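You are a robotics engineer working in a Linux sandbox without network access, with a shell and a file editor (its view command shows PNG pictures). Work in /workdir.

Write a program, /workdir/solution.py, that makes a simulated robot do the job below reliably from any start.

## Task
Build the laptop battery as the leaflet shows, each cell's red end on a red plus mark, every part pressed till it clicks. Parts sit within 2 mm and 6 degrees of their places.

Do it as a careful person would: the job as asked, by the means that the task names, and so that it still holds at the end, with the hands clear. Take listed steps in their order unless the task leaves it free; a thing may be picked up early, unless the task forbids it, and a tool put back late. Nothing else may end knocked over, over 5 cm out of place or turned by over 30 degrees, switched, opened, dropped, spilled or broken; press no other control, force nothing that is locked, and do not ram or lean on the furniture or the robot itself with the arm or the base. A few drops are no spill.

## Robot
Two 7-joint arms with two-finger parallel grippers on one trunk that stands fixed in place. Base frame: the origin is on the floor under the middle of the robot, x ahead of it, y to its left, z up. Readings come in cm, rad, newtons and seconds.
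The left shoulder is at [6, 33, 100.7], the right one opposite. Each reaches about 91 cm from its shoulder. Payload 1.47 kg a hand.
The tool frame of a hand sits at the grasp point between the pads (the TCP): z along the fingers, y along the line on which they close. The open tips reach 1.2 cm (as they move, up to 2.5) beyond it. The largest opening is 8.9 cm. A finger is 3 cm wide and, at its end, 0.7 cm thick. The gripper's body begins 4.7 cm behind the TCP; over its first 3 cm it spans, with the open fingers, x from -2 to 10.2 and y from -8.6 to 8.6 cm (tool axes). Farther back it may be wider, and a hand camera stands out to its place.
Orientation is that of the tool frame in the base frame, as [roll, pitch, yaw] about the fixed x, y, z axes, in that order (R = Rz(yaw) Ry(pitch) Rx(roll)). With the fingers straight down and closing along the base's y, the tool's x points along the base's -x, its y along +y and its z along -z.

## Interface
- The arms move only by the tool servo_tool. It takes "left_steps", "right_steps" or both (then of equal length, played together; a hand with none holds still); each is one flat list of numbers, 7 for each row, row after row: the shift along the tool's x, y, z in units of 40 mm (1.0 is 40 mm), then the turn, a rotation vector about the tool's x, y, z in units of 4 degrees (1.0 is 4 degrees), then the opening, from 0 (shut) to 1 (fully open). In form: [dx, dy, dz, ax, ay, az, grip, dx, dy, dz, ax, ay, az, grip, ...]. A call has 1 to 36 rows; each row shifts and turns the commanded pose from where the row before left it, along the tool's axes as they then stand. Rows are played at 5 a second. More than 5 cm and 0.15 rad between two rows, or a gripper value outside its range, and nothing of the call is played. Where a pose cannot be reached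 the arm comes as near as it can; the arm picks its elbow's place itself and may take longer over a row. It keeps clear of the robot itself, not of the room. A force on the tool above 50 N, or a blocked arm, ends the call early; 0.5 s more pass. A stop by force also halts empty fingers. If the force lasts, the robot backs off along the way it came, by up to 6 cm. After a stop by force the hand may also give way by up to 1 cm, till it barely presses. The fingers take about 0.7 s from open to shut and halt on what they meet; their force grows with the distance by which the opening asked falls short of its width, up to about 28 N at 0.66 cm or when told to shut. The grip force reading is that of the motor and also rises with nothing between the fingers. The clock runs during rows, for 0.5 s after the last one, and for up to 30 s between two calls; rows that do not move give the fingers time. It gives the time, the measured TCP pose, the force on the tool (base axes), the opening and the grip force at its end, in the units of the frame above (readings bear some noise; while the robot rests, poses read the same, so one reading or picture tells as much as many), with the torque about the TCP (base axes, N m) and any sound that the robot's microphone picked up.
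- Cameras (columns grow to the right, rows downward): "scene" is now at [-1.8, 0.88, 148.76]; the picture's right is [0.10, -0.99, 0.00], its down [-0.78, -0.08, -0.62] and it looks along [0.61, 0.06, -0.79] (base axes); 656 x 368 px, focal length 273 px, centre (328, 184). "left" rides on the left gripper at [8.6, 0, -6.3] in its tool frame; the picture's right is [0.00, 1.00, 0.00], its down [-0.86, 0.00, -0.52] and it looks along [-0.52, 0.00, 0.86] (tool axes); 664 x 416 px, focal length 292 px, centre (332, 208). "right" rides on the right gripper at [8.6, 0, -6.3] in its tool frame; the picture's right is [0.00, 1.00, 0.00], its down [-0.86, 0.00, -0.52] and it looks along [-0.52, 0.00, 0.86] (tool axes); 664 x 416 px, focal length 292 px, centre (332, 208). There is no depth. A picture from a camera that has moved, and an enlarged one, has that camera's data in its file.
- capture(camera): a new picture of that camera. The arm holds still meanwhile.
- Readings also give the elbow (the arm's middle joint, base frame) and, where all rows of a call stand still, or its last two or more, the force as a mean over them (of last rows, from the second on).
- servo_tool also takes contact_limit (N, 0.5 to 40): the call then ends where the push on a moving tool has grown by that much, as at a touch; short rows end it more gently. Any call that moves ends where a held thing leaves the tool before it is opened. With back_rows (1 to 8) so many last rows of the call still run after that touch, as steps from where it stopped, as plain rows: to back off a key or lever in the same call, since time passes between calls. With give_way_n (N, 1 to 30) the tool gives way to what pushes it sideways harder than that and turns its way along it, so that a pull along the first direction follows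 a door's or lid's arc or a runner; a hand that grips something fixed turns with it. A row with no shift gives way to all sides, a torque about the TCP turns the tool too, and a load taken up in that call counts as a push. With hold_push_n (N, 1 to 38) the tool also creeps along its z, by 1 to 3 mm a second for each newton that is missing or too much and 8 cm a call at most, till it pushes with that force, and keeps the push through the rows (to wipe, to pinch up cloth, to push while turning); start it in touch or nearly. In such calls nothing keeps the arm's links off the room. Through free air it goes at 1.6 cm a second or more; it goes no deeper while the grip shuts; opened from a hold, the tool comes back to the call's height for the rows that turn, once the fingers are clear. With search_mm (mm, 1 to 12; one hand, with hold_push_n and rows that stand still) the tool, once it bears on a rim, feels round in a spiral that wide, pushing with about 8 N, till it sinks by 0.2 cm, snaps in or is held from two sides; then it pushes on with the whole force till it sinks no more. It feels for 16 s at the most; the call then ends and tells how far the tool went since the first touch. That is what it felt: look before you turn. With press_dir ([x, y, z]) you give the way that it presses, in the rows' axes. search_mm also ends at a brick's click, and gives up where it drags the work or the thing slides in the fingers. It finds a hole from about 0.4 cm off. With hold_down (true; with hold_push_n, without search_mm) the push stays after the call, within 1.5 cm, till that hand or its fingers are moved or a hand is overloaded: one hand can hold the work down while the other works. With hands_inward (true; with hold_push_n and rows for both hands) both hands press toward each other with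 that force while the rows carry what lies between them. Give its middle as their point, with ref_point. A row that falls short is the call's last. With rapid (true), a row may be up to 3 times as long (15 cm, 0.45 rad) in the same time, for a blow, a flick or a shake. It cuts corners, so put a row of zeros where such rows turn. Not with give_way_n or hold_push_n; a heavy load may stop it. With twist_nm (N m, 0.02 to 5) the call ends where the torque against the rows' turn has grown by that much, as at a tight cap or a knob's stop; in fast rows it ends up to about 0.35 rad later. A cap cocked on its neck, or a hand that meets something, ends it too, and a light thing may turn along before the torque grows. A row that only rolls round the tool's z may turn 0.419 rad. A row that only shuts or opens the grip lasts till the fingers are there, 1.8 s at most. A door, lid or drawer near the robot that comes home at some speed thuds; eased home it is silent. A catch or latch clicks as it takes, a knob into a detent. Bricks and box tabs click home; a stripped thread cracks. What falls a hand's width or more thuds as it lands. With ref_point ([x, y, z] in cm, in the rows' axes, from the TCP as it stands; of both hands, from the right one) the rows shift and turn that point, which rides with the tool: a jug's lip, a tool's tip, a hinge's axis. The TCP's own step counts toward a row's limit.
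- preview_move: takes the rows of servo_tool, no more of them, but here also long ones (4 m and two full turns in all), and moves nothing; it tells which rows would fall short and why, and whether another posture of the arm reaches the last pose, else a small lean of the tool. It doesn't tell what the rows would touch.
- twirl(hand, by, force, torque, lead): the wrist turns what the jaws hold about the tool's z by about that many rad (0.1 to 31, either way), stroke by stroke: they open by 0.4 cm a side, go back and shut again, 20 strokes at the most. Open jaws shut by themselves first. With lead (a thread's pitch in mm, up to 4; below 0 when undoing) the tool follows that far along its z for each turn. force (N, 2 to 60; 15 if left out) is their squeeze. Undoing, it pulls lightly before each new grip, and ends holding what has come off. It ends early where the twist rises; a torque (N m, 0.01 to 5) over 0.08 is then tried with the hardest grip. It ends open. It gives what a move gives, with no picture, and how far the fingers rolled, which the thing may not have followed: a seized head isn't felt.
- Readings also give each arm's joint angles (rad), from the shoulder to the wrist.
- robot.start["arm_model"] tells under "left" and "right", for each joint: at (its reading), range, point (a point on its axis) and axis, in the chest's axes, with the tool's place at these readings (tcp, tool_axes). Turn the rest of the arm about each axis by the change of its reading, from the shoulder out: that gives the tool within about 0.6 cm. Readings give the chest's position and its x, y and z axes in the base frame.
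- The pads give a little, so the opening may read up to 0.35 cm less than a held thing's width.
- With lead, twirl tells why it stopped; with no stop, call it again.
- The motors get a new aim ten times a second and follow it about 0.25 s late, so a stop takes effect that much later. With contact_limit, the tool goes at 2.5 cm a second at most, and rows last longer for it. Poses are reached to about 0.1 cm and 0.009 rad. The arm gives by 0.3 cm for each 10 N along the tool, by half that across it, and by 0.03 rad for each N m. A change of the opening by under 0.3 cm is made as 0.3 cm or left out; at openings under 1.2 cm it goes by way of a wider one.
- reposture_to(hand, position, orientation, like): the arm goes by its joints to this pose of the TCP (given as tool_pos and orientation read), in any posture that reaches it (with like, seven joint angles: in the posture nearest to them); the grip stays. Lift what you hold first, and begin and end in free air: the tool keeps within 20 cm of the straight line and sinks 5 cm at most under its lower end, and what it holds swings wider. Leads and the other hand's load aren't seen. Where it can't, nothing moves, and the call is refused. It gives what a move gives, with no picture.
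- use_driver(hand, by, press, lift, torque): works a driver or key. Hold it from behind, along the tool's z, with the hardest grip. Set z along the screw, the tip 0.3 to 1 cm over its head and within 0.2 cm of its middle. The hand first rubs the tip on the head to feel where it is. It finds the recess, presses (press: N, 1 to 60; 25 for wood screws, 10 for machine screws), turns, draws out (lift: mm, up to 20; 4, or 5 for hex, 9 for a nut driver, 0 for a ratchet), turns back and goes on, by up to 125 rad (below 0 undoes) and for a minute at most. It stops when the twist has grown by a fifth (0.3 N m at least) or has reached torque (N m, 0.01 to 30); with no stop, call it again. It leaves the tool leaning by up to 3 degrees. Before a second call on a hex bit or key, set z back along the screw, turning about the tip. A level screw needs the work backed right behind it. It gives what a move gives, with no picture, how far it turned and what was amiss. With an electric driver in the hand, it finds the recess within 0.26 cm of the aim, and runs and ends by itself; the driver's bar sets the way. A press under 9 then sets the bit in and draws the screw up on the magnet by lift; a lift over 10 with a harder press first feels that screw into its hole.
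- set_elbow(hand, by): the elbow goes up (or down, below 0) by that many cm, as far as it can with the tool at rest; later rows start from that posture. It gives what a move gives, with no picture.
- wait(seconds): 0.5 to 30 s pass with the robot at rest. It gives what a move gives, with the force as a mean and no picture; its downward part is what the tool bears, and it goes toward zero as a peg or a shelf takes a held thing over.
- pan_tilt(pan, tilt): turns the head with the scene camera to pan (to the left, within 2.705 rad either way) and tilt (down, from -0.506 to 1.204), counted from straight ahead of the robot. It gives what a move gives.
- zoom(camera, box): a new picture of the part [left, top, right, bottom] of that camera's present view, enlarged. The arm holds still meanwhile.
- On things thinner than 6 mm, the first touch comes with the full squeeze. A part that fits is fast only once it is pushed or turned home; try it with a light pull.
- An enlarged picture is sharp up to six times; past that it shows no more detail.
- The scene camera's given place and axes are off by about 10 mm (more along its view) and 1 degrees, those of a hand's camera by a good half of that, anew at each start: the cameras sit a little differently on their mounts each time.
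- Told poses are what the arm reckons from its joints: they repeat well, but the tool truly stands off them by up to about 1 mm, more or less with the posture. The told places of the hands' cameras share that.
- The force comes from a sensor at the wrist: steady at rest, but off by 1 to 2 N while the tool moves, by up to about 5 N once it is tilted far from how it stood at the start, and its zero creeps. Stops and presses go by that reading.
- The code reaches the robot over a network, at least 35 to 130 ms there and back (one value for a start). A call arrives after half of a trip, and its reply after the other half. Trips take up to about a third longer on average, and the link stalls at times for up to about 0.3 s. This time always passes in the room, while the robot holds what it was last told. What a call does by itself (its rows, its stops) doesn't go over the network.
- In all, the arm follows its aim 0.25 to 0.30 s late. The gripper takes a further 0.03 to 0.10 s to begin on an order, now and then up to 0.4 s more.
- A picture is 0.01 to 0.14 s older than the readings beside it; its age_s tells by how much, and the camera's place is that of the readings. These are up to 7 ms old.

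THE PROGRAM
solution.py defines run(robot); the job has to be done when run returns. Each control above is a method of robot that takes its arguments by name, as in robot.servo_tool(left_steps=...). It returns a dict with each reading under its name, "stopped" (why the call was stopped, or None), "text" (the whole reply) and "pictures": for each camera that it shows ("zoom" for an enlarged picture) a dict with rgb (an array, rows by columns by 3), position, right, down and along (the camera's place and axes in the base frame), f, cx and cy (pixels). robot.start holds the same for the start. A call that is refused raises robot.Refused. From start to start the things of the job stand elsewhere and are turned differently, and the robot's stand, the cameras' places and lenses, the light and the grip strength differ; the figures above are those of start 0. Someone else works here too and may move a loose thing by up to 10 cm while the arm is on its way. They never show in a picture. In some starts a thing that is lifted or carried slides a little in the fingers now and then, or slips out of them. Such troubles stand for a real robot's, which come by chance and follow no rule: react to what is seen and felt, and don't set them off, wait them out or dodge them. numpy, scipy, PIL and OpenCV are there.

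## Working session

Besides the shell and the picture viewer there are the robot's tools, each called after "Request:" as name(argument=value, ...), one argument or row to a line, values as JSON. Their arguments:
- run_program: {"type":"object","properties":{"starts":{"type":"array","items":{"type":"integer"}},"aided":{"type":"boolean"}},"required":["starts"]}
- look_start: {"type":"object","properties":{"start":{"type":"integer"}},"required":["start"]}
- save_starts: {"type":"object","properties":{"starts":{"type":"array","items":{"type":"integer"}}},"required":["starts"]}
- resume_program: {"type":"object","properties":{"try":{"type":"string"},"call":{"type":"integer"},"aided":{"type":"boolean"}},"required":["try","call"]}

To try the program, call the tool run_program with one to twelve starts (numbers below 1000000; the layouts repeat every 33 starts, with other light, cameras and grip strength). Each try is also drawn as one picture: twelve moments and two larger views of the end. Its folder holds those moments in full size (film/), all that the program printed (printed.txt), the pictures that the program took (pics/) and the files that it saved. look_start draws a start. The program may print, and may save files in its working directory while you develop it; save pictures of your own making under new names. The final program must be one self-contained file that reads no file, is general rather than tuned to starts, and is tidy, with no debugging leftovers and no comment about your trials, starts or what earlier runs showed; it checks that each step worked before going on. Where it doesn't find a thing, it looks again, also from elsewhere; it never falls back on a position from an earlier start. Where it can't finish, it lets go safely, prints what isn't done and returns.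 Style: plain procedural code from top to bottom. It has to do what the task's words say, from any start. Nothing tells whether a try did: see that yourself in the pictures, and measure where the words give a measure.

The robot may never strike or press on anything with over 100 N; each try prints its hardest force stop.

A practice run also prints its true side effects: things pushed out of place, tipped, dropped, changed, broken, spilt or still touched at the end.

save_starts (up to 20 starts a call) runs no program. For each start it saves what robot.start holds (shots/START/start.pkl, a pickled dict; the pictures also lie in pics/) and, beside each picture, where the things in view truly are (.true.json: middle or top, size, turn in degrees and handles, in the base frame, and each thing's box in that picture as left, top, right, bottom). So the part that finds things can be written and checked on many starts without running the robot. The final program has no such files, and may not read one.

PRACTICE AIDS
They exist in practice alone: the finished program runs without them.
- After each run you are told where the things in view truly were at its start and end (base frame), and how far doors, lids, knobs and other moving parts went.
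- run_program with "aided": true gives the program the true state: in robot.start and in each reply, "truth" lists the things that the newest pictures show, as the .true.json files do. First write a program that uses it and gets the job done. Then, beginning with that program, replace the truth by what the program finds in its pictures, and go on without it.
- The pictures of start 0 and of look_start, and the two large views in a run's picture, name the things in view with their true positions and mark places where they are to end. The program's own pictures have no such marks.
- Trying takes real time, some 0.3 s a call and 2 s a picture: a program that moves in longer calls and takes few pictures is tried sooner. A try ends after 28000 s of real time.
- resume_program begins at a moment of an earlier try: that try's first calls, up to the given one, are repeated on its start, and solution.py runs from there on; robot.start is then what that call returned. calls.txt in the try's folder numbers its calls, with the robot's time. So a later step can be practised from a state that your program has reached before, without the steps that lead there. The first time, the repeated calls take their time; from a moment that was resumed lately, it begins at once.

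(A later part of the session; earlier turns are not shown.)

```bash
cd /workdir; cat src/h_look.py src/i_plan.py
```

```text
def lying_poses(kind, rough):
    """The ways in which a part seen from above at this rough pose may lie."""
    level = pose(rough[:3, 3]) @ turned("z", heading(rough[:3, 0]))
    if kind in ("block", "foot"):
        turns = [turned("zyz", [toward, 28, yaw - toward]) for toward in range(0, 360, 60) for yaw in (-20, 20)]
        turns += [turned("z", yaw) @ side for yaw in (-25, 0, 25) for side in (pose(), turned("x", 90), turned("y", 90))]
    else:
        turns = [turned("y", pitch) for pitch in (0, -10, 10)]
    return [raised(level, rise) @ turn for rise in (0, -0.7) for turn in turns]


def settle(kind, frame):
    """Of the poses in which a round or plain part looks the same, the most upright one."""
    if kind == "cell":
        return frame @ turned("x", np.degrees(np.arctan2(-frame[2, 1], frame[2, 2])))
    return frame @ turned("x", 180) if kind == "foot" and frame[2, 2] < 0 else frame


def locate(kind, rough, views):
    """The part's whole pose from views of several sides, and how well it fits them."""
    slack = (2, 2, 2, 0.1 if kind == "cell" else 30, 30, 30)
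    frame, _ = max((fit_part(kind, guess, views, slack) for guess in lying_poses(kind, rough)), key=lambda fit: fit[1])
    frame, share = fit_part(kind, frame, views, slack, 0.25)
    return settle(kind, frame), share


def block_sense(frame, views):
    """Which way up and round the block lies, by its dark fins; None while they do not show."""
    across = np.linspace(-0.6, 0.6, 31)
    patches = [(1, (0, 0, 1), grid(np.linspace(0.75, 1.25, 12), across, (0.8,)).reshape(12, 31, 3)),
               (1, (1, 0, 0), grid((1.39,), across, np.linspace(0.3, 0.7, 12)).reshape(31, 12, 3).swapaxes(0, 1)),
               (-1, (1, 0, 0), grid((1.39,), across, np.linspace(-0.72, -0.5, 12)).reshape(31, 12, 3).swapaxes(0, 1))]
    options = [frame @ turned("zx", [yaw, roll]) for yaw in (0, 180) for roll in (0, 90, 180, 270)]
    scores = np.zeros(len(options))
    for number, option in enumerate(options):
        for sign, normal, points in patches:
            ripples = []
            for view in views:
                pixels, sight = project(view, apply(option, points)), view["camera"][:3, 3] - option[:3, 3]
                facing = angle(option[:3, :3] @ normal, sight / np.linalg.norm(sight)) < 68
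                if facing and sample(view["free"], pixels).all():
                    profile = sample(view["rgb"], pixels)[..., 0].mean(axis=0)
                    ripples.append(np.abs(profile[2:] - profile[:-2]).mean() / profile.mean())
            if ripples:
                scores[number] += sign * (ramp(max(ripples), 0.05, 0.15) - 0.3)
    second, best = np.argsort(scores)[-2:]
    return options[best] if scores[best] > max(0.6, scores[second] + 0.5) else None


def picture_of(robot, hand, kind, frame, margin):
    return photograph(robot, hand, apply(frame, corners(np.array(HALF[kind]) + (margin, margin, 0))))


def survey(robot, wide=False):
    """Looks the whole bench over; a wide survey also looks from other places."""
    for hand in sorted(HANDS, key=lambda hand: hand != world["hand"]):
        take_over(robot, hand)
        set_jaws(robot, hand, FULL_OPENING)
        side = np.sign(apply(inverse(world["bench"]), arms[hand]["point"][0])[0])
        for x, y in ((32, -5), (30, 14), (6, 14), (6, -6), (10, -18)) if wide else ((19, 6), (19, -14)):
            if look_down(robot, hand, apply(world["bench"], (side * x, y, 0)), 32, (0, 20, -20, 180)):
                note_parts(photograph(robot, hand))


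def examine(robot, hand, part):
    """Finds the part afresh from above, then measures it from two or three sides.
    Gives its new entry in the list of loose parts, or None if it is not there."""
    kind, middle = part["kind"], part["pose"][:3, 3]
    distance = 26 if kind == "lid" else 20
    outward = heading(middle - arms[hand]["point"][0])
    along = heading(part["pose"][:3, 0])
    yaws = [outward + turn for turn in (0, 45, -45, 90, -90, 135, -135)]
    if kind in ("lid", "board"):
        yaws = sorted((along + 90, along - 90), key=lambda yaw: -np.cos(np.radians(yaw - outward))) + yaws
    take_over(robot, hand)
    set_jaws(robot, hand, FULL_OPENING)
    if not look_down(robot, hand, middle, distance, yaws):
        return None
    note_parts(photograph(robot, hand))
    near = [other for other in world["loose"]
            if other["kind"] == kind and np.linalg.norm((other["pose"][:3, 3] - middle)[:2]) < 3]
    if not near:
        return None
    part = min(near, key=lambda other: np.linalg.norm(other["pose"][:3, 3] - middle))
    rough, along = part["pose"], heading(part["pose"][:3, 0])
    views = [picture_of(robot, hand, kind, rough, 2.5)]
    for sides in [(90, -90, 0, 180)] + [(0, 180, 45, -135)] * (kind in ("block", "foot")):
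        if look_from(robot, hand, rough[:3, 3], distance, along + np.array(sides[:2])) or \
                look_from(robot, hand, rough[:3, 3], distance, along + np.array(sides[2:])):
            views.append(picture_of(robot, hand, kind, rough, 2.5))
    frame, share = locate(kind, rough, views)
    if share < 0.5:
        return None
    if kind == "block":
        sensed = block_sense(frame, views)
        for side in (180, 0, -90, 90):
            if sensed is None and look_from(robot, hand, frame[:3, 3], distance, [heading(frame[:3, 0]) + side], -12):
                views.append(picture_of(robot, hand, kind, frame, 2.0))
                sensed = block_sense(frame, views)
        if sensed is None:
            return None
        frame = sensed
    part["pose"] = frame
    return part


# ---------------------------------------------------------------- choosing a grasp

def within_reach(hand, *goals):
    return all(posture(hand, goal) is not None for goal in goals)


def seating_poses(kind, seat, held, leeway=0.0):
    """The tool poses that put the held part into the seat with the fingers clear of the tray."""
    in_part = inverse(held)
    width = 2 * np.abs(in_part[:3, 1]) @ (RIDGE_HALF if kind == "lid" else HALF[kind])
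    tips = apply(in_part, grid((-1.6, 1.6), (0,), (tip_reach(width),)))
    lowest, least, most = SEAT_GRIP[kind]
    crosswise = abs(in_part[1, 1]) > 0.9 or kind in ("block", "foot") and abs(in_part[0, 1]) > 0.9
    if (not crosswise or in_part[2, 2] > -0.87 or tips[:, 2].min() < lowest - 0.05 - leeway
            or not least - 0.1 - leeway < tips[:, 0].mean() < most + 0.1 + leeway):
        return []
    return [seat @ turned("z", yaw) @ in_part for yaw in ((0, 180) if kind == "foot" else (0,))]


def resting_pitches(kind, held, width):
    """The tool pitches at which the held part can be set down, with their costs, best first.
    A part that does not end upright will have to be rolled over again."""
    options = []
    for pitch in range(-20, 60, 5):
        tool = tool_turn(0, pitch)
        up = (tool @ held)[2, :3]
        if kind == "cell":
            up = np.array([up[0], 0.0, np.hypot(up[1], up[2])])
        residual = np.degrees(np.arccos(min(np.abs(up).max(), 1.0)))
        rolls = 0 if up[2] > 0.7 or kind == "foot" and up[2] < -0.7 else 2 if up[2] < -0.7 else 1
        drop = bottom(kind, tool @ held) - apply(tool, grid((-1.6, 1.6), (0,), (tip_reach(width),)))[:, 2].min()
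        if residual < (30 if kind in ("block", "foot") else 12) and drop < 0.15:
            options.append((5 * rolls + 0.08 * residual + 0.01 * abs(pitch) + 5 * max(drop + 0.1, 0), pitch))
    return sorted(options)


def bottom(kind, frame):
    """The height of the part's lowest point."""
    if kind == "cell":
        return frame[2, 3] - abs(frame[2, 0]) * HALF[kind][0] - np.hypot(*frame[2, 1:3]) * HALF[kind][1]
    return frame[2, 3] - np.abs(frame[2, :3]) @ HALF[kind]


def grip_frames(kind, frame):
    """The pairs of faces that the fingers can take: a frame with y across them and z
    upward, the half sizes in that frame, and whether they are a cell's round sides."""
    middle, half = {"lid": (RIDGE_MIDDLE, RIDGE_HALF), "board": ((0, 0, 0), (3.0, 0.8, 0.4))}.get(kind, ((0, 0, 0), HALF[kind]))
    axes = np.vstack([np.eye(3), -np.eye(3)])
    for across in axes[[1, 4]] if kind in ("lid", "board") else axes:
        up = max((axis for axis in axes if axis @ across == 0), key=lambda axis: frame[2, :3] @ axis)
        if abs(frame[2, :3] @ across) < 0.62:
            turn = np.stack([np.cross(across, up), across, up], axis=1)
            yield frame @ pose(middle, turn), np.abs(turn.T) @ half, kind == "cell" and across[0] == 0


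def grasp_options(part):
    """Every grasp that takes enough of the part and clears its surroundings, cheapest first:
    (cost, tool pose, opening, width, the part's pose in the tool's frame once gripped)."""
    kind = part["kind"]
    heights = height_map(without=part)
    tight, roomy = widened(heights, 0.1), widened(heights, 0.4)
    lowest = SEAT_GRIP[kind][0] - (RIDGE_MIDDLE[2] if kind == "lid" else 0)
    shifts = {"lid": (0, 1.8, 3.7), "board": (0, 0.7, 1.4, 2.1), "cell": (0, 0.9, 1.8)}.get(kind, (0, 0.5, 1.0))
    pitches = (0, 7, 14, 21, 28) + (45, 55) * (kind in ("block", "foot"))
    options = []
    for frame, half, round_sides in grip_frames(kind, part["pose"]):
        width = 2 * half[1]
        rolls = (0, 7, 14, 20) if round_sides else (0, 3, 6) if kind == "lid" else (0, 6)
        face = (grid(np.linspace(-half[0], half[0], 27), (0,), np.linspace(-0.24, 0, 5)) if round_sides else
                grid(np.linspace(-half[0], half[0], 27), (half[1],), np.linspace(-half[2], half[2], 9)))
        face_area = 2 * half[0] * (0.53 if round_sides else 2 * half[2])
        choices = grid(np.unique(np.outer(pitches, (1, -1))), np.unique(np.outer(rolls, (1, -1))),
                       np.unique(np.outer(shifts, (1, -1))), lowest + np.array([-0.75, -0.45, -0.2, 0, 0.15, 0.35]))
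        pitch, roll, shift, low = choices.T
        turns = Rotation.from_euler("XY", np.c_[180 + roll, pitch], degrees=True).as_matrix()
        for gap, gap_cost in ((0.6, 0.0), (0.3, 0.4)):
            opening = width + 2 * gap
            fingers = np.einsum("nij,pj->npi", turns, finger_points(opening, width))
            depth = (low - fingers[..., 2].min(axis=1)) / turns[:, 2, 2]
            origins = np.outer(shift, (1, 0, 0)) + depth[:, None] * turns[:, :, 2]
            areas = []
            for side in (1, -1):
                on_pad = np.einsum("nji,npj->npi", turns, face * (1, side, 1) - origins[:, None])
                covered = ramp(np.abs(on_pad[..., 0]), 1.65, 1.45) * ramp(on_pad[..., 2] - tip_reach(width), -0.05, -0.15)
                areas.append(covered.mean(axis=1) * face_area)
            area = np.min(areas, axis=0)
            fingers = apply(frame, fingers + origins[:, None])
            body = apply(frame, np.einsum("nij,pj->npi", turns, body_points(opening)) + origins[:, None])
            allowed = (area > 0.5) & (headroom(tight, fingers).min(axis=1) > 0.08) & (headroom(roomy, body).min(axis=1) > 0)
            cost = (gap_cost + 0.025 * np.abs(pitch) + (0.04 if round_sides else 0.2) * np.abs(roll) + 0.2 * np.abs(shift)
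                    + 3 * np.maximum(1.1 - area, 0) + 0.3 * np.abs(low - lowest) + 0.3 * (width > 2.2)
                    + 1.5 * ramp(headroom(roomy, fingers).min(axis=1), 0.14, 0.0))
            for k in np.flatnonzero(allowed):
                square = pose((shift[k], 0, 0)) @ tool_turn(0, pitch[k]) @ pose((0, 0, depth[k]))
                options.append((cost[k], frame @ pose(origins[k], turns[k]), opening, width,
                                inverse(frame @ square) @ part["pose"]))
    return sorted(options, key=lambda option: option[0])


def backed_off(tool, by):
    """The tool moved as nearly upward as it can with the part staying between the fingers."""
    way = np.array([0.0, 0.0, 1.0]) - tool[2, 1] * tool[:3, 1]
    return pose(by * way / np.linalg.norm(way)) @ tool


def plan_grasp(part, seat):
    """The cheapest grasp and hand, preferring those from which the part can go straight
    into its seat: (hand, tool pose, opening, width, held pose), or None."""
    kind, best, least = part["kind"], None, np.inf
    for cost, tool, opening, width, held in grasp_options(part):
        if cost >= least:
            break
        cost += 2 * sum(np.linalg.norm((tool - missed) * (3, 3, 3, 1)) < 0.9 for missed in world["missed"])
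        for hand in HANDS:
            own = cost + 0.2 * (hand != world["hand"])
            if own >= least or np.linalg.norm(apply(tool, (0, 0, -24.7)) - arms[hand]["point"][0]) > 73:
                continue
            goals = seating_poses(kind, tray[hand] @ pose(seat), held)
            direct = any(within_reach(hand, goal, raised(goal, HOVER)) for goal in goals)
            if not direct and own + RELAY_COST < least:
                own += RELAY_COST + min([option[0] for option in resting_pitches(kind, held, width)] + [np.inf])
            elif not direct:
                continue
            if own < least and within_reach(hand, tool, backed_off(tool, APPROACH)):
                best, least = (hand, tool, opening, width, held), own
    return best


def resting_places(hand, kind, held, width):
    """Tool poses that lay the held part on a free stretch of the work board, best first."""
    heights = height_map()
    flat = np.abs(heights) < 0.01
    room = -cv2.distanceTransform(flat.astype(np.uint8), cv2.DIST_L2, 5) * MAP_CELL
    heights = widened(heights, 0.4)
    hand_points = np.vstack([finger_points(width + 1.2, width)[::3] + (0, 0, -0.3), body_points(width + 1.2)])
    spots = apply(world["bench"], grid(np.arange(-30, 31, 1.5), np.arange(-16, 13, 1.0), (0,)))
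    remote = np.array([max(span(either, spot) for either in HANDS) for spot in spots])
    options = []
    for cost, pitch in resting_pitches(kind, held, width)[:3]:
        for yaw in range(0, 360, 30):
            turn = tool_turn(yaw, pitch)
            tool = pose(-(turn @ held)[:3, 3] * (1, 1, 0) - (0, 0, bottom(kind, turn @ held))) @ turn
            outline_points = apply(tool, cargo_points(kind, held)) * (1, 1, 0)
            free = headroom(room, spots[:, None] + outline_points).min(axis=1)
            fits = headroom(heights, spots[:, None] + apply(tool, hand_points)).min(axis=1) > 0
            costs = cost + 0.15 * np.maximum(remote - 62, 0) + np.maximum(2.6 - free, 0) + 0.1 * abs(np.sin(np.radians(2 * yaw)))
            costs += 0.01 * np.linalg.norm(spots - world["bench"][:3, 3], axis=1)
            order = [k for k in np.argsort(costs) if fits[k] and free[k] > 0.5]
            options += [(costs[k], pose(spots[k]) @ tool) for k in order[:40:4]]
    for _, tool in sorted(options, key=lambda option: option[0]):
        if within_reach(hand, tool, raised(tool, HOVER + 0.5)):
            yield tool
```

```bash
cd /workdir; cat src/j_act.py src/z_dev.py; cat mk.sh
```

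```text
# ---------------------------------------------------------------- handling a part

def slack_in(frame, slack):
    """The slack, given along and about the axes that the frame is stated in, in the frame's own axes."""
    return (np.reshape(slack, (2, 3)) @ frame[:3, :3] ** 2).ravel()


def holding(hand, width):
    return abs(now[hand + "_opening"] - width) < 0.45


def let_go(robot, hand, opening, rise):
    """Eases off any push, opens the fingers and lifts them clear."""
    servo(robot, hand, pose((0, 0, max(read_tool(hand)[2, 3] - aim[hand][2, 3], 0))) @ aim[hand])
    set_jaws(robot, hand, min(opening, FULL_OPENING))
    servo(robot, hand, backed_off(aim[hand], rise), step=0.8)


def pick(robot, hand, part, tool, opening, width, level):
    """Takes the part and lifts its underside to the level; tells whether it is in the hand."""
    kind = part["kind"]
    take_over(robot, hand)
    set_jaws(robot, hand, opening)
    if not travel(robot, hand, backed_off(tool, APPROACH)):
        world["missed"].append(tool)
        return False
    view = picture_of(robot, hand, kind, part["pose"], 1.5)
    frame, share = fit_part(kind, part["pose"], [view], slack_in(part["pose"], (1, 1, 0.03, 0.7, 0.7, 15)))
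    if share < 0.45 or np.linalg.norm(frame[:3, 3] - part["pose"][:3, 3]) > 0.6:
        return False
    tool = frame @ inverse(part["pose"]) @ tool
    servo(robot, hand, backed_off(tool, APPROACH - 1))
    servo(robot, hand, tool, step=0.3, contact_limit=5)
    if np.linalg.norm(read_tool(hand)[:3, 3] - tool[:3, 3]) < 0.3:
        set_jaws(robot, hand, 0.0)
    if jaws[hand] > 0 or not holding(hand, width):
        world["missed"].append(tool)
        let_go(robot, hand, opening, APPROACH)
        return False
    world["loose"] = [other for other in world["loose"] if other is not part]
    clicks.clear()
    servo(robot, hand, raised(aim[hand], max(level - bottom(kind, frame), 2.0)), step=0.6)
    return True


def measure_held(robot, hand, kind, held, width):
    """The part's pose relative to the commanded tool as a picture shows it, or None if it is gone.
    One view tells little about distance, so a slide is believed only on clear evidence."""
    if not holding(hand, width):
        return None
    view = picture_of(robot, hand, kind, aim[hand] @ held, 1.2)
    slack = slack_in(held, (0.08, 0.15, 0.12, 0.7, 1.5, 0.7))
    pad = pose((0, 0, tip_reach(width) - 0.3))
    slides = [pad @ pose((x, 0, z)) @ turned("y", pitch) @ inverse(pad)
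              for x, z, pitch in [(0, 0, 0), *grid((-0.6, 0, 0.6), (0, 0.5), (-12, 0, 12))]]
    fits = [fit_part(kind, view["tool"] @ slide @ held, [view], slack) for slide in slides]
    frame, share = max(fits, key=lambda fit: fit[1] + 0.1 * (fit is fits[0]))
    commanded = pose(aim[hand][:3, 3], view["tool"][:3, :3])
    return inverse(commanded) @ frame if share > 0.35 and holding(hand, width) else None


def set_down(robot, hand, kind, held, width):
    """Lays the held part on a free spot, or where the hand is if no such spot can be reached."""
    cargo = cargo_points(kind, held)
    for tool in itertools.islice(resting_places(hand, kind, held, width), 12):
        if travel(robot, hand, raised(tool, HOVER + 0.5), cargo):
            break
    if holding(hand, width):
        height = bottom(kind, aim[hand] @ held) - world["bench"][2, 3]
        servo(robot, hand, raised(aim[hand], -height - 1.2), step=0.2, contact_limit=3.5)
        world["loose"].append({"kind": kind, "pose": settle(kind, read_tool(hand) @ held)})
    let_go(robot, hand, width + 1.2, APPROACH)


def force_on(hand):
    return np.array(now[hand + "_contact_force"])


def feel_round(robot, hand):
    """Slides the held part about on the rim that it rests on, until it sinks into the opening."""
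    rows = [0.0] * 6 + [jaws[hand] / FULL_OPENING]
    down = (-aim[hand][2, :3]).tolist()
    take_readings(robot.servo_tool(**{hand + "_steps": rows * 3}, hold_push_n=8, search_mm=4, press_dir=down))
    aim[hand] = read_tool(hand)


def press(robot, hand, at_rest):
    """Pushes down from a touch, yielding sideways, until the part clicks."""
    for _ in range(30):
        push = force_on(hand) - at_rest
        if clicks or push[2] > HARDEST_PRESS:
            return
        servo(robot, hand, pose((*np.clip(0.012 * push[:2], -0.06, 0.06), -0.12)) @ aim[hand])


def over_seat(hand, goal):
    return read_tool(hand)[2, 3] - goal[2, 3]


def press_with_tips(robot, hand, kind, seat):
    """Presses the part home with the shut fingers, unless it lies too high to be in its seat."""
    top = RIDGE_MIDDLE[2] + RIDGE_HALF[2] if kind == "lid" else HALF[kind][2]
    goals = [tray[hand] @ pose(seat) @ pose((0, 0, top + tip_reach(0))) @ tool_turn(yaw) for yaw in (0, 180)]
    goals.sort(key=lambda goal: -goal[:3, 0] @ aim[hand][:3, 0])
    set_jaws(robot, hand, 0.0)
    for goal in goals:
        if within_reach(hand, goal) and go_over(robot, hand, raised(goal, 2.5)):
            at_rest = force_on(hand)
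            if feel(robot, hand, raised(goal, -0.5)) and over_seat(hand, goal) < PROUD[kind] + 0.28:
                press(robot, hand, at_rest)
            servo(robot, hand, raised(goal, HOVER), step=0.8)
            return


def go_over(robot, hand, goal, cargo=np.zeros((0, 3))):
    """Makes a small correction in a straight line and a long move by the joints."""
    if np.linalg.norm(goal[:3, 3] - aim[hand][:3, 3]) < 2.5 and np.linalg.norm(goal[:3, :3] - aim[hand][:3, :3]) < 0.4:
        return servo(robot, hand, goal)
    return travel(robot, hand, goal, cargo)


def lower_into(robot, hand, kind, goal, width):
    """Lowers the held part into its seat, lets go and presses it home; tells whether it went in."""
    at_rest = force_on(hand)
    servo(robot, hand, raised(goal, PROUD[kind] + 1.5))
    touched = feel(robot, hand, raised(goal, -0.5))
    if touched and PROUD[kind] + 0.3 < over_seat(hand, goal) < 1.5 and holding(hand, width):
        feel_round(robot, hand)
    if not (touched and holding(hand, width) and over_seat(hand, goal) < PROUD[kind] + 0.3):
        servo(robot, hand, raised(goal, HOVER))
        return False
    if kind == "block":
        # Opened between the contact plates, the fingers would wedge there and lift the tray.
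        servo(robot, hand, raised(aim[hand], 0.35))
    elif kind != "cell":
        press(robot, hand, at_rest)
    let_go(robot, hand, width + 0.6, HOVER)
    return True


def insert(robot, hand, kind, seat, held, width):
    """Brings the held part into its seat.  Gives "in", "lost", or "set down" where it has
    to be taken again."""
    target = tray[hand] @ pose(seat)
    measured = False
    for _ in range(7):
        goals = [goal for goal in seating_poses(kind, target, held, 0.3) if within_reach(hand, goal)]
        goals.sort(key=lambda goal: -goal[:3, 0] @ aim[hand][:3, 0])
        goal = next((goal for goal in goals if go_over(robot, hand, raised(goal, HOVER), cargo_points(kind, held))), None)
        if goal is None or not holding(hand, width):
            break
        if measured and lower_into(robot, hand, kind, goal, width):
            return "in"
        if not measured:
            seen = measure_held(robot, hand, kind, held, width)
            if seen is None:
                break
            held = seen
        measured = not measured
    if not holding(hand, width):
        return "lost"
    set_down(robot, hand, kind, held, width)
    return "set down"


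# ---------------------------------------------------------------- the steps of the leaflet

def lies_in(kind, frame, target, proud):
    """Whether the part lies level in its seat, no higher over it than proud."""
    local = inverse(target) @ frame
    turn = angle(local[:3, 0], (1, 0, 0))
    turn = min(turn, 180 - turn) if kind == "foot" else turn
    upright = kind == "cell" or angle(local[:3, 2], (0, 0, 1)) < 8
    return np.linalg.norm(local[:2, 3]) < 0.35 and abs(local[2, 3]) < proud + 0.35 and turn < 6 and upright


def sits_in_seat(robot, hand, kind, seat):
    """Looks from two sides whether the part sits in its seat."""
    target = tray[hand] @ pose(seat)
    along = heading(target[:3, 0])
    set_jaws(robot, hand, FULL_OPENING)
    views = []
    for sides, pitch in (((90, -90), CAMERA_PITCH), ((-90, 90), 5), ((0, 180), 5), ((180, 0), 5)):
        if look_from(robot, hand, target[:3, 3], 22, along + np.array(sides), pitch):
            views.append(picture_of(robot, hand, kind, target, 2.5))
        if len(views) > 1:
            frame, share = fit_part(kind, target, views, (1, 1, 1, 0.1 if kind == "cell" else 3, 3, 10), 0.4)
            if share > 0.4 and lies_in(kind, frame, target, 0.0):
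                return True
    return False


def choose_part(kind, seat, spurned):
    """The loose part of this kind to take next, and the hand to look at it with."""
    place = apply(world["bench"], seat)

    def effort(choice):
        part, hand = choice
        middle = part["pose"][:3, 3]
        on_tray = np.all(np.abs(apply(inverse(world["bench"]), middle)[:2]) < np.array(HALF["tray"][:2]) + 0.5)
        return (span(hand, middle) + 10 * (max(span(hand, middle), span(hand, place)) > 71)
                + 0.1 * span(hand, place) - 40 * on_tray + 30 * sum(np.linalg.norm(middle - spot) < 2 for spot in spurned))

    return min(((part, hand) for part in world["loose"] if part["kind"] == kind for hand in HANDS),
               key=effort, default=(None, None))


def install(robot, kind, seat):
    """Puts one part of this kind into the seat; tells whether it clicked home there."""
    spurned, surveys = [], 0
    clicks.clear()
    for _ in range(14):
        part, hand = choose_part(kind, seat, spurned)
        found = part and examine(robot, hand, part)
        if not found:
            spurned += [part["pose"][:3, 3]] if part else []
            survey(robot, wide=surveys % 2 == 1)
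            surveys += 1
            continue
        if lies_in(kind, found["pose"], tray[hand] @ pose(seat), PROUD[kind]):
            world["loose"] = [other for other in world["loose"] if other is not found]
            outcome = "in"
        else:
            plan = plan_grasp(found, seat)
            if plan is None:
                spurned.append(found["pose"][:3, 3])
                continue
            hand, tool, opening, width, held = plan
            if not pick(robot, hand, found, tool, opening, width, bottom(kind, world["bench"] @ pose(seat)) + HOVER):
                continue
            outcome = insert(robot, hand, kind, seat, held, width)
        if outcome == "in" and not clicks:
            press_with_tips(robot, hand, kind, seat)
        if outcome == "in" and clicks:
            world["seated"].append({"kind": kind, "pose": world["bench"] @ pose(seat)})
            return sits_in_seat(robot, hand, kind, seat)
        if outcome != "set down":
            survey(robot)
    return False


def stand_clear(robot):
    """Lays down whatever a hand still holds and draws both arms back."""
    for hand in HANDS:
        try:
            if jaws[hand] == 0 and now[hand + "_opening"] > 0.5:
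                servo(robot, hand, raised(aim[hand], -20), step=0.5, contact_limit=3.5)
                let_go(robot, hand, now[hand + "_opening"] + 0.6, APPROACH)
            park(robot, hand)
        except (RuntimeError, robot.Refused) as trouble:
            print("Stopped:", trouble)


def run(robot):
    steps = [(kind, seat) for kind in SEATS for seat in SEATS[kind]]
    try:
        prepare(robot)
        survey(robot)
        while steps and install(robot, *steps[0]):
            steps.pop(0)
    except (RuntimeError, robot.Refused) as trouble:
        print("Stopped:", trouble)
    stand_clear(robot)
    print("Not done: " + ", ".join(kind for kind, _ in steps) if steps else "The battery is built.")


import pickle, time, traceback
_run = run
def run(robot):
    G = globals(); views = []; R2 = lambda v, n=2: np.round(np.asarray(v, float), n).tolist()
    t0 = time.time()
    def say(*a): print('[%4.0f]' % now.get('clock', 0), *a)
    def wrap(name, after):
        f = G[name]
        def w(*a, **k):
            r = f(*a, **k); after(r, *a, **k); return r
        G[name] = w
    def tr(kind, frame):
        c = apply(frame, (0, 0, .45 * (kind == 'lid')))
        T = [t for t in now.get('truth') or [] if t['name'].split()[-1] == kind and 'work' not in t['name']]
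        if not T: return ''
        t = min(T, key=lambda t: np.linalg.norm(t['centre'] - c))
        return 'ERR %s yaw %.0f tilt %s/%.0f' % (R2(c - t['centre']), (heading(frame[:3, 0]) - t['yaw'] + 90) % 180 - 90, t['tilt'], angle(frame[:3, 2], (0, 0, 1)))
    last = {}
    def ph(v, robot, hand, points=None):
        if 'bench' in world:
            v['n'] = len(views)
            views.append({**v, 'rgb': cv2.imencode('.png', np.round(v['rgb'] * white[hand]).astype(np.uint8))[1], 'free': None, 'opening': now[hand + '_opening'], 'truth': now.get('truth'), 'by': traceback.extract_stack()[-3].name + '/' + traceback.extract_stack()[-4].name, 'clock': now['clock'], 'aim': aim[hand]})
    wrap('photograph', ph)
    def fp(r, kind, guess, vs, slack, reach=0.6):
        last['fit'] = r; last.setdefault('all', []).append(r[1])
        if 'n' in vs[-1] and r[1] > views[vs[-1]['n']].get('share', -1): views[vs[-1]['n']].update(kind=kind, guess=guess, fit=r[0], share=r[1])
    wrap('fit_part', fp)
    wrap('prepare', lambda r, robot: say('prepared', {h: R2(tray[h][:3, 3]) for h in HANDS}))
    wrap('survey', lambda r, robot, wide=False: say('SURVEY', wide, ''.join(p['kind'][:2] + ' ' for p in world['loose'])))
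    wrap('examine', lambda r, robot, hand, part: say('examine', hand, part['kind'], R2(part['pose'][:3, 3], 1), 'v%d' % len(views), 'FAILED' if r is None else tr(r['kind'], r['pose']), 'sh %.2f' % last['fit'][1]))
    wrap('plan_grasp', lambda r, part, seat: say(' plan', 'NO PLAN' if r is None else '%s w%.1f gap%.1f lean%.0f roll%.0f tip%s' % (r[0], r[3], (r[2] - r[3]) / 2, angle(-r[1][:3, 2], (0, 0, 1)), np.degrees(np.arcsin(r[1][2, 1])), R2(apply(inverse(r[4]), (0, 0, tip_reach(r[3])))))))
    wrap('pick', lambda r, robot, hand, part, *a: say(' pick', 'ok' if r else 'FAILED', 'sh %.2f' % last['fit'][1], 'shift', R2(last['fit'][0][:3, 3] - part['pose'][:3, 3]), 'open', now[hand + '_opening'], now.get('stopped')))
    def mh(r, robot, hand, kind, held, width):
        if r is None: return say(' held NONE', now[hand + '_opening'], 'v%d' % (len(views) - 1), R2(last['all'][-9:]))
        d = inverse(held) @ r
        say(' held v%d' % (len(views) - 1), R2(d[:3, 3]), R2(Rotation.from_matrix(d[:3, :3]).as_rotvec(degrees=True), 1), 'sh %.2f/%.2f' % (last['all'][-19], max(last['all'][-19:])), tr(kind, pose(aim[hand][:3, 3], views[-1]['tool'][:3, :3]) @ r), 'off', R2(views[-1]['tool'][:3, 3] - aim[hand][:3, 3]))
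    wrap('measure_held', mh)
    def fe(r, robot, hand, goal, newtons=3.5):
        if 'bench' in world: say('  feel', r, 'over seat %.2f' % (read_tool(hand)[2, 3] - goal[2, 3] - .5), R2(force_on(hand), 1))
    wrap('feel', fe)
    forces = []
    wrap('force_on', lambda r, hand: forces.append(r))
    wrap('press', lambda r, robot, hand, rest: say('  press', 'clicked' if clicks else 'SILENT', [R2(f - rest, 0) for f in forces[-3:]]))
    wrap('insert', lambda r, robot, hand, kind, seat, *a: say(' insert', r.upper() if r != 'in' else r))
    def si(r, robot, hand, kind, seat):
        d = inverse(tray[hand] @ pose(seat)) @ last['fit'][0]
        say(' check v%d' % (len(views) - 1), r, R2(d[:3, 3]), R2(Rotation.from_matrix(d[:3, :3]).as_rotvec(degrees=True), 1), 'sh %.2f' % last['fit'][1], tr(kind, last['fit'][0]))
    wrap('sits_in_seat', si)
    def tk(r, reply):
        if reply.get('stopped') and 'as much as was asked' not in reply['stopped'] and 'sank and bears' not in reply['stopped']: say('   STOPPED', reply['stopped'][:150])
        if reply.get('heard') and reply['heard'] != 'snap': say('   HEARD', reply['heard'])
    wrap('take_readings', tk)
    wrap('feel_round', lambda r, robot, hand: say('  round', [l for l in now['text'].split('\n') if 'since the first' in l], R2(force_on(hand), 1)))
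    calls = [RESUME[2] if RESUME else 0]
    spent = {}
    class Counted:
        def __getattr__(self, name):
            f = getattr(robot, name)
            if name == 'start' and RESUME:
                import glob, json
                return {'pictures': {h: {**json.load(open(glob.glob('/workdir/runs/%s*/pics/000_%s.json' % (RESUME[0], h))[0])), 'rgb': np.zeros((416, 664, 3))} for h in HANDS}}
            if name in ('start', 'Refused'): return f
            def c(*a, **k):
                calls[0] += 1; t = time.time()
                try: return f(*a, **k)
                finally: spent[name] = spent.get(name, np.zeros(2)) + (1, time.time() - t)
            return c
    inst = G['install']; state = ('tray', 'lens', 'mount', 'white', 'arms', 'world', 'aim', 'jaws')
    def install(robot, kind, seat):
        n = len(world['seated'])
        if n >= STOP: return False
        if RESUME and any(np.allclose(apply(world['bench'], seat), p['pose'][:3, 3]) for p in world['seated']): return True
        pickle.dump({k: G[k] for k in state}, open('snap%d.pkl' % n, 'wb'))
        say('== step', n, kind, 'call', calls[0])
        return inst(robot, kind, seat)
    G['install'] = install
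    ins = G['insert']; count = [0]
    def insert(*a):
        count[0] += 1
        if count[0] > len(world['seated']) + SPARE: raise RuntimeError('too many inserts')
        return ins(*a)
    G['insert'] = insert
    if RESUME:
        import glob
        d = pickle.load(open(glob.glob('/workdir/runs/%s*/snap%d.pkl' % RESUME[:2])[0], 'rb'))
        for k in state: G[k].update(d[k])
        count[0] = len(world['seated'])
        take_readings(robot.start)
        def first(robot, wide=False): G['survey'] = sv
        G['prepare'], sv, G['survey'] = lambda robot: None, G['survey'], first
    try:
        _run(Counted())
    finally:
        print('real %.0f s, cpu %.0f' % (time.time() - t0, time.process_time()), {k: R2(v, 0) for k, v in spent.items()})
        pickle.dump(dict(views=views, tray=tray, lens=lens, mount=mount, white=white, arms=arms, world=world), open('log.pkl', 'wb'))
#!/bin/sh
# mk.sh [dev [RESUME [STOP [SPARE]]]]
cd /workdir/src
cat a_head.py b_arm.py c_cam.py d_travel.py e_cal.py f_see.py g_map.py h_look.py i_plan.py j_act.py > ../solution.py
if [ -n "$1" ]; then cat z_dev.py >> ../solution.py; echo "RESUME, STOP, SPARE = ${2:-None}, ${3:-99}, ${4:-5}" >> ../solution.py; fi
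python3 -m py_compile ../solution.py && wc -l ../solution.py
```

```bash
cd /workdir; cut -c1-220 runs/016_start5/printed.txt; ls runs/016_start5
```

```text
[  87] prepared {'left': [66.54, -3.01, 74.7], 'right': [66.47, -2.93, 74.76]}
[ 108] SURVEY False ce ce fo li ce bo ce ce ce bl fo 
[ 108] == step 0 board call 75
[ 121] examine right board [57.0, -1.0, 75.9] v7 ERR [-0.02, 0.08, -0.0] yaw -0 tilt 0/1 sh 0.71
[ 121]  plan right w1.6 gap0.6 lean1 roll1 tip[1.4, -0.0, -0.27]
[ 134]  pick ok sh 0.77 shift [-0.02, -0.02, -0.0] open 1.58 None
[ 136]  held v8 [-0.05, -0.04, -0.0] [-0.1, 0.7, 0.1] sh 0.91/0.91 ERR [-0.06, 0.12, -0.15] yaw 0 tilt 3/1 off [-0.01, 0.1, -0.01]
[ 142]   feel True over seat 0.18 [-0.4, -0.3, 1.0]
[ 153]   press clicked [[-2.0, -1.0, 14.0], [-3.0, -1.0, 15.0], [-3.0, -1.0, 17.0]]
[ 156]  insert in
[ 167]  check v10 True [0.09, -0.02, -0.08] [2.0, 0.2, 0.1] sh 0.69 ERR [-0.06, -0.01, -0.12] yaw 0 tilt 0/2
[ 167] == step 1 block call 122
[ 180] examine right block [46.3, -18.7, 74.8] v15 ERR [-0.04, 0.02, 0.01] yaw -1 tilt 90/89 sh 0.95
[ 180]  plan right w2.8 gap0.6 lean13 roll0 tip[-0.0, -0.1, 0.48]
[ 195]  pick ok sh 0.98 shift [-0.04, -0.0, 0.0] open 2.81 None
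[ 208]  insert SET DOWN
[ 220] examine right block [52.5, -2.9, 75.9] v20 ERR [-0.04, 0.03, -0.05] yaw -1 tilt 0/1 sh 0.95
[ 220]  plan right w1.6 gap0.6 lean1 roll1 tip[0.0, 0.0, 0.33]
[ 236]  pick ok sh 0.99 shift [-0.03, 0.0, 0.0] open 1.58 None
[ 242]  held v21 [-0.16, -0.1, -0.04] [-0.0, 11.9, -0.0] sh 0.84/0.95 ERR [-0.03, 0.04, -0.18] yaw -0 tilt 1/12 off [-0.07, 0.03, -0.03]
[ 247]   feel True over seat 1.01 [0.4, -0.2, 0.0]
[ 252]   round ['the right tool went since the first touch: [-0.16, -0.36, -0.89]'] [0.3, -0.4, 0.1]
[ 256]  insert in
[ 264]   feel True over seat -0.03 [0.0, -0.2, 0.1]
[ 285]   press SILENT [[-4.0, -1.0, 35.0], [-2.0, -1.0, 35.0], [-5.0, -2.0, 39.0]]
[ 308] SURVEY False ce ce fo li ce ce ce ce bl fo 
[ 324] examine right block [66.5, -13.8, 75.9] v30 ERR [-0.01, 0.06, 0.0] yaw 0 tilt 0/4 sh 0.88
[ 324]  plan right w2.8 gap0.6 lean4 roll-1 tip[-0.0, 0.0, 0.41]
[ 344]  pick ok sh 0.90 shift [-0.06, 0.03, -0.0] open 2.81 None
[ 345]  held v31 [-0.06, -0.05, -0.04] [0.0, 0.0, -0.0] sh 0.95/0.95 ERR [-0.18, 0.12, 0.02] yaw -1 tilt 4/0 off [-0.08, 0.04, -0.13]
[ 349]   feel True over seat 0.83 [0.4, 0.2, -0.3]
[ 361]   round ['the right tool went since the first touch: [-0.07, -0.28, -0.93]'] [0.5, -0.3, -0.1]
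[ 365]  insert in
[ 373]   feel True over seat 0.00 [-0.1, -0.2, 0.2]
[ 394]   press SILENT [[-5.0, -2.0, 34.0], [-4.0, -1.0, 35.0], [-5.0, -2.0, 37.0]]
[ 416] SURVEY False ce ce fo li ce ce ce ce bl fo 
[ 433] examine right block [66.5, -13.6, 75.9] v40 ERR [-0.02, 0.01, -0.01] yaw 0 tilt 0/2 sh 0.87
[ 441]   feel True over seat -0.01 [0.1, 0.0, 0.0]
[ 448]   press clicked [[-3.0, -1.0, 12.0], [-3.0, -1.0, 13.0], [-5.0, -1.0, 16.0]]
[ 460]  check v41 True [-0.08, 0.06, 0.04] [-1.4, 0.3, -0.0] sh 0.90 ERR [-0.08, 0.05, 0.0] yaw -0 tilt 0/1
[ 460] == step 2 cell call 333
[ 478] examine left cell [53.7, 18.6, 75.7] v45 ERR [0.09, -0.06, -0.12] yaw 0 tilt 9/0 sh 0.87
[ 478]  plan left w1.8 gap0.6 lean0 roll0 tip[0.0, -0.0, -0.35]
[ 495]  pick ok sh 0.87 shift [-0.01, -0.0, 0.0] open 1.8 None
[ 500]  held v46 [0.06, 0.08, 0.08] [-0.0, 0.0, -0.0] sh 0.64/0.64 ERR [0.03, 0.02, -0.17] yaw 0 tilt 9/0 off [0.1, -0.05, 0.04]
[ 506]   feel True over seat 0.55 [0.4, 0.4, 0.3]
[ 509]  insert in
[ 515]   feel True over seat 0.59 [0.1, 0.1, 0.9]
[ 522]   press clicked [[-1.0, 1.0, 8.0], [-0.0, 0.0, 6.0], [-0.0, 1.0, 5.0]]
[ 534]  check v48 True [0.04, 0.02, 0.19] [0.0, 0.2, 0.2] sh 0.70 ERR [-0.04, -0.05, 0.04] yaw 0 tilt 8/0
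[ 534] == step 3 cell call 379
[ 550] examine right cell [54.4, -28.9, 75.7] v52 ERR [-0.02, 0.02, -0.01] yaw 0 tilt 9/0 sh 0.82
[ 550]  plan right w1.8 gap0.6 lean0 roll0 tip[-0.0, 0.0, -0.35]
[ 566]  pick FAILED sh 0.86 shift [-0.0, 0.0, -0.0] open 2.99 None
[ 574] examine right cell [54.4, -29.0, 75.7] v54 FAILED sh 0.93
[ 595] SURVEY False ce ce fo li ce ce ce fo 
[ 609] examine right cell [53.4, -18.9, 75.7] v61 ERR [-0.09, 0.08, -0.03] yaw -0 tilt 52/0 sh 0.81
[ 609]  plan right w1.8 gap0.6 lean0 roll0 tip[-0.0, -0.0, -0.35]
[ 622]  pick ok sh 0.87 shift [-0.0, -0.01, -0.0] open 1.84 None
[ 625]  held v62 [-0.06, -0.07, -0.04] [0.0, -0.2, 0.0] sh 0.57/0.57 ERR [-0.11, 0.13, -0.13] yaw 0 tilt 54/0 off [-0.05, 0.07, -0.07]
[ 631]   feel True over seat 0.34 [0.8, 1.1, -1.4]
[ 635]  insert in
[ 642]   feel True over seat 0.54 [0.4, 0.8, 0.4]
[ 648]   press clicked [[-1.0, -0.0, 8.0], [0.0, 0.0, 6.0], [0.0, 0.0, 6.0]]
[ 660]  check v64 True [0.02, 0.02, 0.16] [-0.0, 0.5, 0.1] sh 0.68 ERR [-0.01, 0.05, 0.07] yaw 0 tilt 56/0
[ 660] == step 4 cell call 464
[ 670] examine right cell [51.0, -11.9, 75.7] v68 ERR [-0.05, 0.12, 0.0] yaw 0 tilt 9/0 sh 0.81
[ 670]  plan right w1.8 gap0.6 lean0 roll0 tip[0.0, -0.0, -0.35]
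[ 683]  pick ok sh 0.86 shift [-0.04, -0.02, -0.0] open 1.8 None
[ 686]  held v69 [0.02, -0.02, 0.02] [0.0, 0.4, -0.0] sh 0.62/0.62 ERR [-0.05, 0.06, -0.07] yaw 0 tilt 7/1 off [-0.02, 0.04, 0.05]
[ 692]   feel True over seat 0.61 [0.9, 0.5, -0.7]
[ 695]  insert in
[ 701]   feel True over seat 0.53 [0.2, 0.5, 0.4]
[ 707]   press clicked [[0.0, 0.0, 5.0], [0.0, 0.0, 5.0], [0.0, -0.0, 6.0]]
[ 719]  check v71 True [0.0, 0.03, 0.04] [0.0, -0.1, -0.3] sh 0.70 ERR [-0.0, 0.07, 0.05] yaw -0 tilt 18/0
[ 719] == step 5 cell call 509
[ 732] examine left cell [51.4, 3.7, 75.7] v75 ERR [0.07, 0.03, -0.1] yaw -0 tilt 9/0 sh 0.87
[ 732]  plan left w1.8 gap0.6 lean0 roll0 tip[-0.0, -0.0, -0.35]
[ 746]  pick ok sh 0.86 shift [-0.0, -0.04, 0.0] open 1.8 None
[ 748]  held v76 [0.04, 0.07, 0.11] [0.0, -0.7, -0.0] sh 0.72/0.72 ERR [0.01, -0.15, -0.04] yaw 0 tilt 10/1 off [0.08, -0.09, 0.03]
[ 754]   feel True over seat 0.67 [0.4, -0.8, -0.1]
[ 757]  insert in
[ 763]   feel True over seat 0.54 [0.0, 0.2, 0.2]
[ 769]   press clicked [[-1.0, 1.0, 7.0], [-0.0, 1.0, 6.0], [-1.0, 1.0, 6.0]]
[ 782]  check v78 True [-0.03, -0.0, 0.28] [0.0, 0.3, 0.0] sh 0.72 ERR [-0.06, -0.08, 0.13] yaw 0 tilt 17/0
[ 782] == step 6 cell call 554
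[ 797] examine right cell [73.9, -20.7, 75.7] v82 ERR [0.01, 0.11, -0.05] yaw 0 tilt 9/0 sh 0.87
[ 797]  plan right w1.8 gap0.6 lean0 roll0 tip[-0.0, -0.0, -0.35]
[ 814]  pick ok sh 0.86 shift [-0.02, -0.0, -0.0] open 1.8 None
[ 821]  held v83 [-0.16, -0.08, 0.02] [0.0, -0.4, 0.0] sh 0.64/0.64 ERR [-0.01, 0.03, -0.07] yaw 0 tilt 9/0 off [-0.09, 0.12, -0.05]
[ 827]   feel True over seat 0.55 [0.7, 0.8, -0.9]
[ 830]  insert in
[ 836]   feel True over seat 0.55 [0.1, 0.4, 0.1]
[ 842]   press clicked [[-0.0, 0.0, 7.0], [-0.0, 0.0, 6.0], [-0.0, -0.0, 6.0]]
[ 854]  check v85 True [-0.05, 0.0, 0.15] [-0.0, 0.3, 0.2] sh 0.71 ERR [-0.03, 0.03, 0.06] yaw 0 tilt 7/0
[ 854] == step 7 cell call 600
[ 869] examine left cell [76.1, 28.8, 75.7] v89 ERR [0.1, -0.04, -0.13] yaw 0 tilt 9/0 sh 0.86
[ 869]  plan left w1.8 gap0.6 lean7 roll0 tip[0.02, -0.0, -0.15]
[ 886]  pick ok sh 0.83 shift [-0.01, 0.01, 0.0] open 1.8 None
[ 889]  held v90 [0.03, 0.08, 0.11] [-0.0, -0.2, -0.0] sh 0.62/0.62 ERR [0.12, -0.05, -0.04] yaw -0 tilt 8/0 off [0.07, -0.05, 0.05]
[ 895]   feel True over seat 0.66 [0.1, 0.1, 0.0]
[ 898]  insert in
[ 919] SURVEY False fo li ce fo 
[ 931] examine right cell [64.8, -9.6, 76.0] v98 ERR [-0.03, 0.04, 0.08] yaw 0 tilt 8/0 sh 0.62
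[ 940]   feel True over seat 0.56 [-0.1, 0.6, 0.3]
[ 946]   press clicked [[0.0, -1.0, 6.0], [-0.0, -1.0, 6.0], [0.0, -1.0, 6.0]]
[ 958]  check v99 True [-0.06, 0.02, 0.14] [-0.0, 0.2, 0.0] sh 0.69 ERR [-0.01, 0.03, 0.05] yaw -0 tilt 18/0
[ 958] == step 8 lid call 671
[ 972] examine right lid [76.7, -2.9, 75.4] v103 ERR [-0.01, 0.1, 0.01] yaw -0 tilt 0/1 sh 0.90
[ 972]  plan right w2.0 gap0.6 lean10 roll-7 tip[3.69, 0.0, 0.99]
[ 991]  pick ok sh 0.94 shift [0.01, -0.04, 0.01] open 2.05 None
[ 993]  held v104 [-0.12, -0.16, 0.01] [-0.1, -0.1, -0.3] sh 0.48/0.48 ERR [0.01, 0.09, 0.07] yaw -0 tilt 7/0 off [-0.02, 0.11, -0.02]
[ 999]   feel True over seat 0.78 [0.7, 0.8, 0.2]
[1004]   round ['the right tool went since the first touch: [-0.33, -0.09, -0.14]'] [1.9, 1.6, 0.0]
[1017]   press clicked [[-3.0, -1.0, 20.0], [-4.0, -1.0, 22.0], [-2.0, 0.0, 22.0]]
[1022]  insert in
[1031]  check v106 True [-0.04, -0.01, 0.05] [0.6, 0.1, 0.3] sh 0.86 ERR [-0.05, 0.11, 0.01] yaw 0 tilt 0/1
[1031] == step 9 foot call 721
[1048] examine left foot [58.0, 28.8, 75.3] v111 ERR [0.05, -0.01, -0.1] yaw -0 tilt 0/1 sh 0.90
[1048]  plan left w1.6 gap0.6 lean1 roll1 tip[-0.0, -0.0, -0.12]
[1064]  pick ok sh 0.92 shift [0.03, -0.04, 0.0] open 1.55 None
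[1067]  held v112 [-0.05, -0.09, 0.08] [0.0, -0.8, 0.0] sh 0.96/0.96 ERR [0.03, 0.03, -0.17] yaw -0 tilt 0/1 off [0.09, -0.0, 0.02]
[1073]   feel True over seat 0.06 [-0.2, 0.6, 0.3]
[1082]   press clicked [[-4.0, 2.0, 15.0], [-3.0, 2.0, 17.0], [-4.0, 3.0, 18.0]]
[1086]  insert in
[1096]  check v114 True [-0.01, -0.11, 0.02] [0.2, 0.1, 0.1] sh 0.90 ERR [0.03, -0.01, -0.03] yaw 0 tilt 0/0
[1096] == step 10 foot call 770
[1112] examine right foot [70.6, -32.6, 75.3] v119 ERR [0.02, 0.09, -0.04] yaw -0 tilt 0/0 sh 0.93
[1112]  plan right w1.6 gap0.6 lean0 roll0 tip[-0.0, -0.0, -0.12]
[1129]  pick ok sh 0.93 shift [-0.01, 0.01, 0.0] open 1.55 None
[1131]  held v120 [-0.0, 0.0, 0.06] [0.0, -0.2, 0.0] sh 0.94/0.94 ERR [-0.04, 0.07, -0.13] yaw -0 tilt 1/0 off [-0.0, 0.02, -0.01]
[1137]   feel True over seat 0.01 [-0.1, 0.1, 0.6]
[1146]   press clicked [[-3.0, -2.0, 14.0], [-2.0, -1.0, 16.0], [-3.0, -2.0, 16.0]]
[1150]  insert in
[1161]  check v122 True [-0.05, 0.04, -0.11] [0.6, 0.1, -0.2] sh 0.86 ERR [0.01, 0.02, -0.1] yaw -0 tilt 0/1
The battery is built.
real 1965 s, cpu 103 {'reposture_to': [148.0, 585.0], 'servo_tool': [533.0, 1143.0], 'capture': [38.0, 39.0], 'zoom': [100.0, 99.0]}
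calls.txt
film
film.png
log.pkl
pics
printed.txt
snap0.pkl
snap1.pkl
snap10.pkl
snap2.pkl
snap3.pkl
snap4.pkl
snap5.pkl
snap6.pkl
snap7.pkl
snap8.pkl
snap9.pkl
solution.py
```

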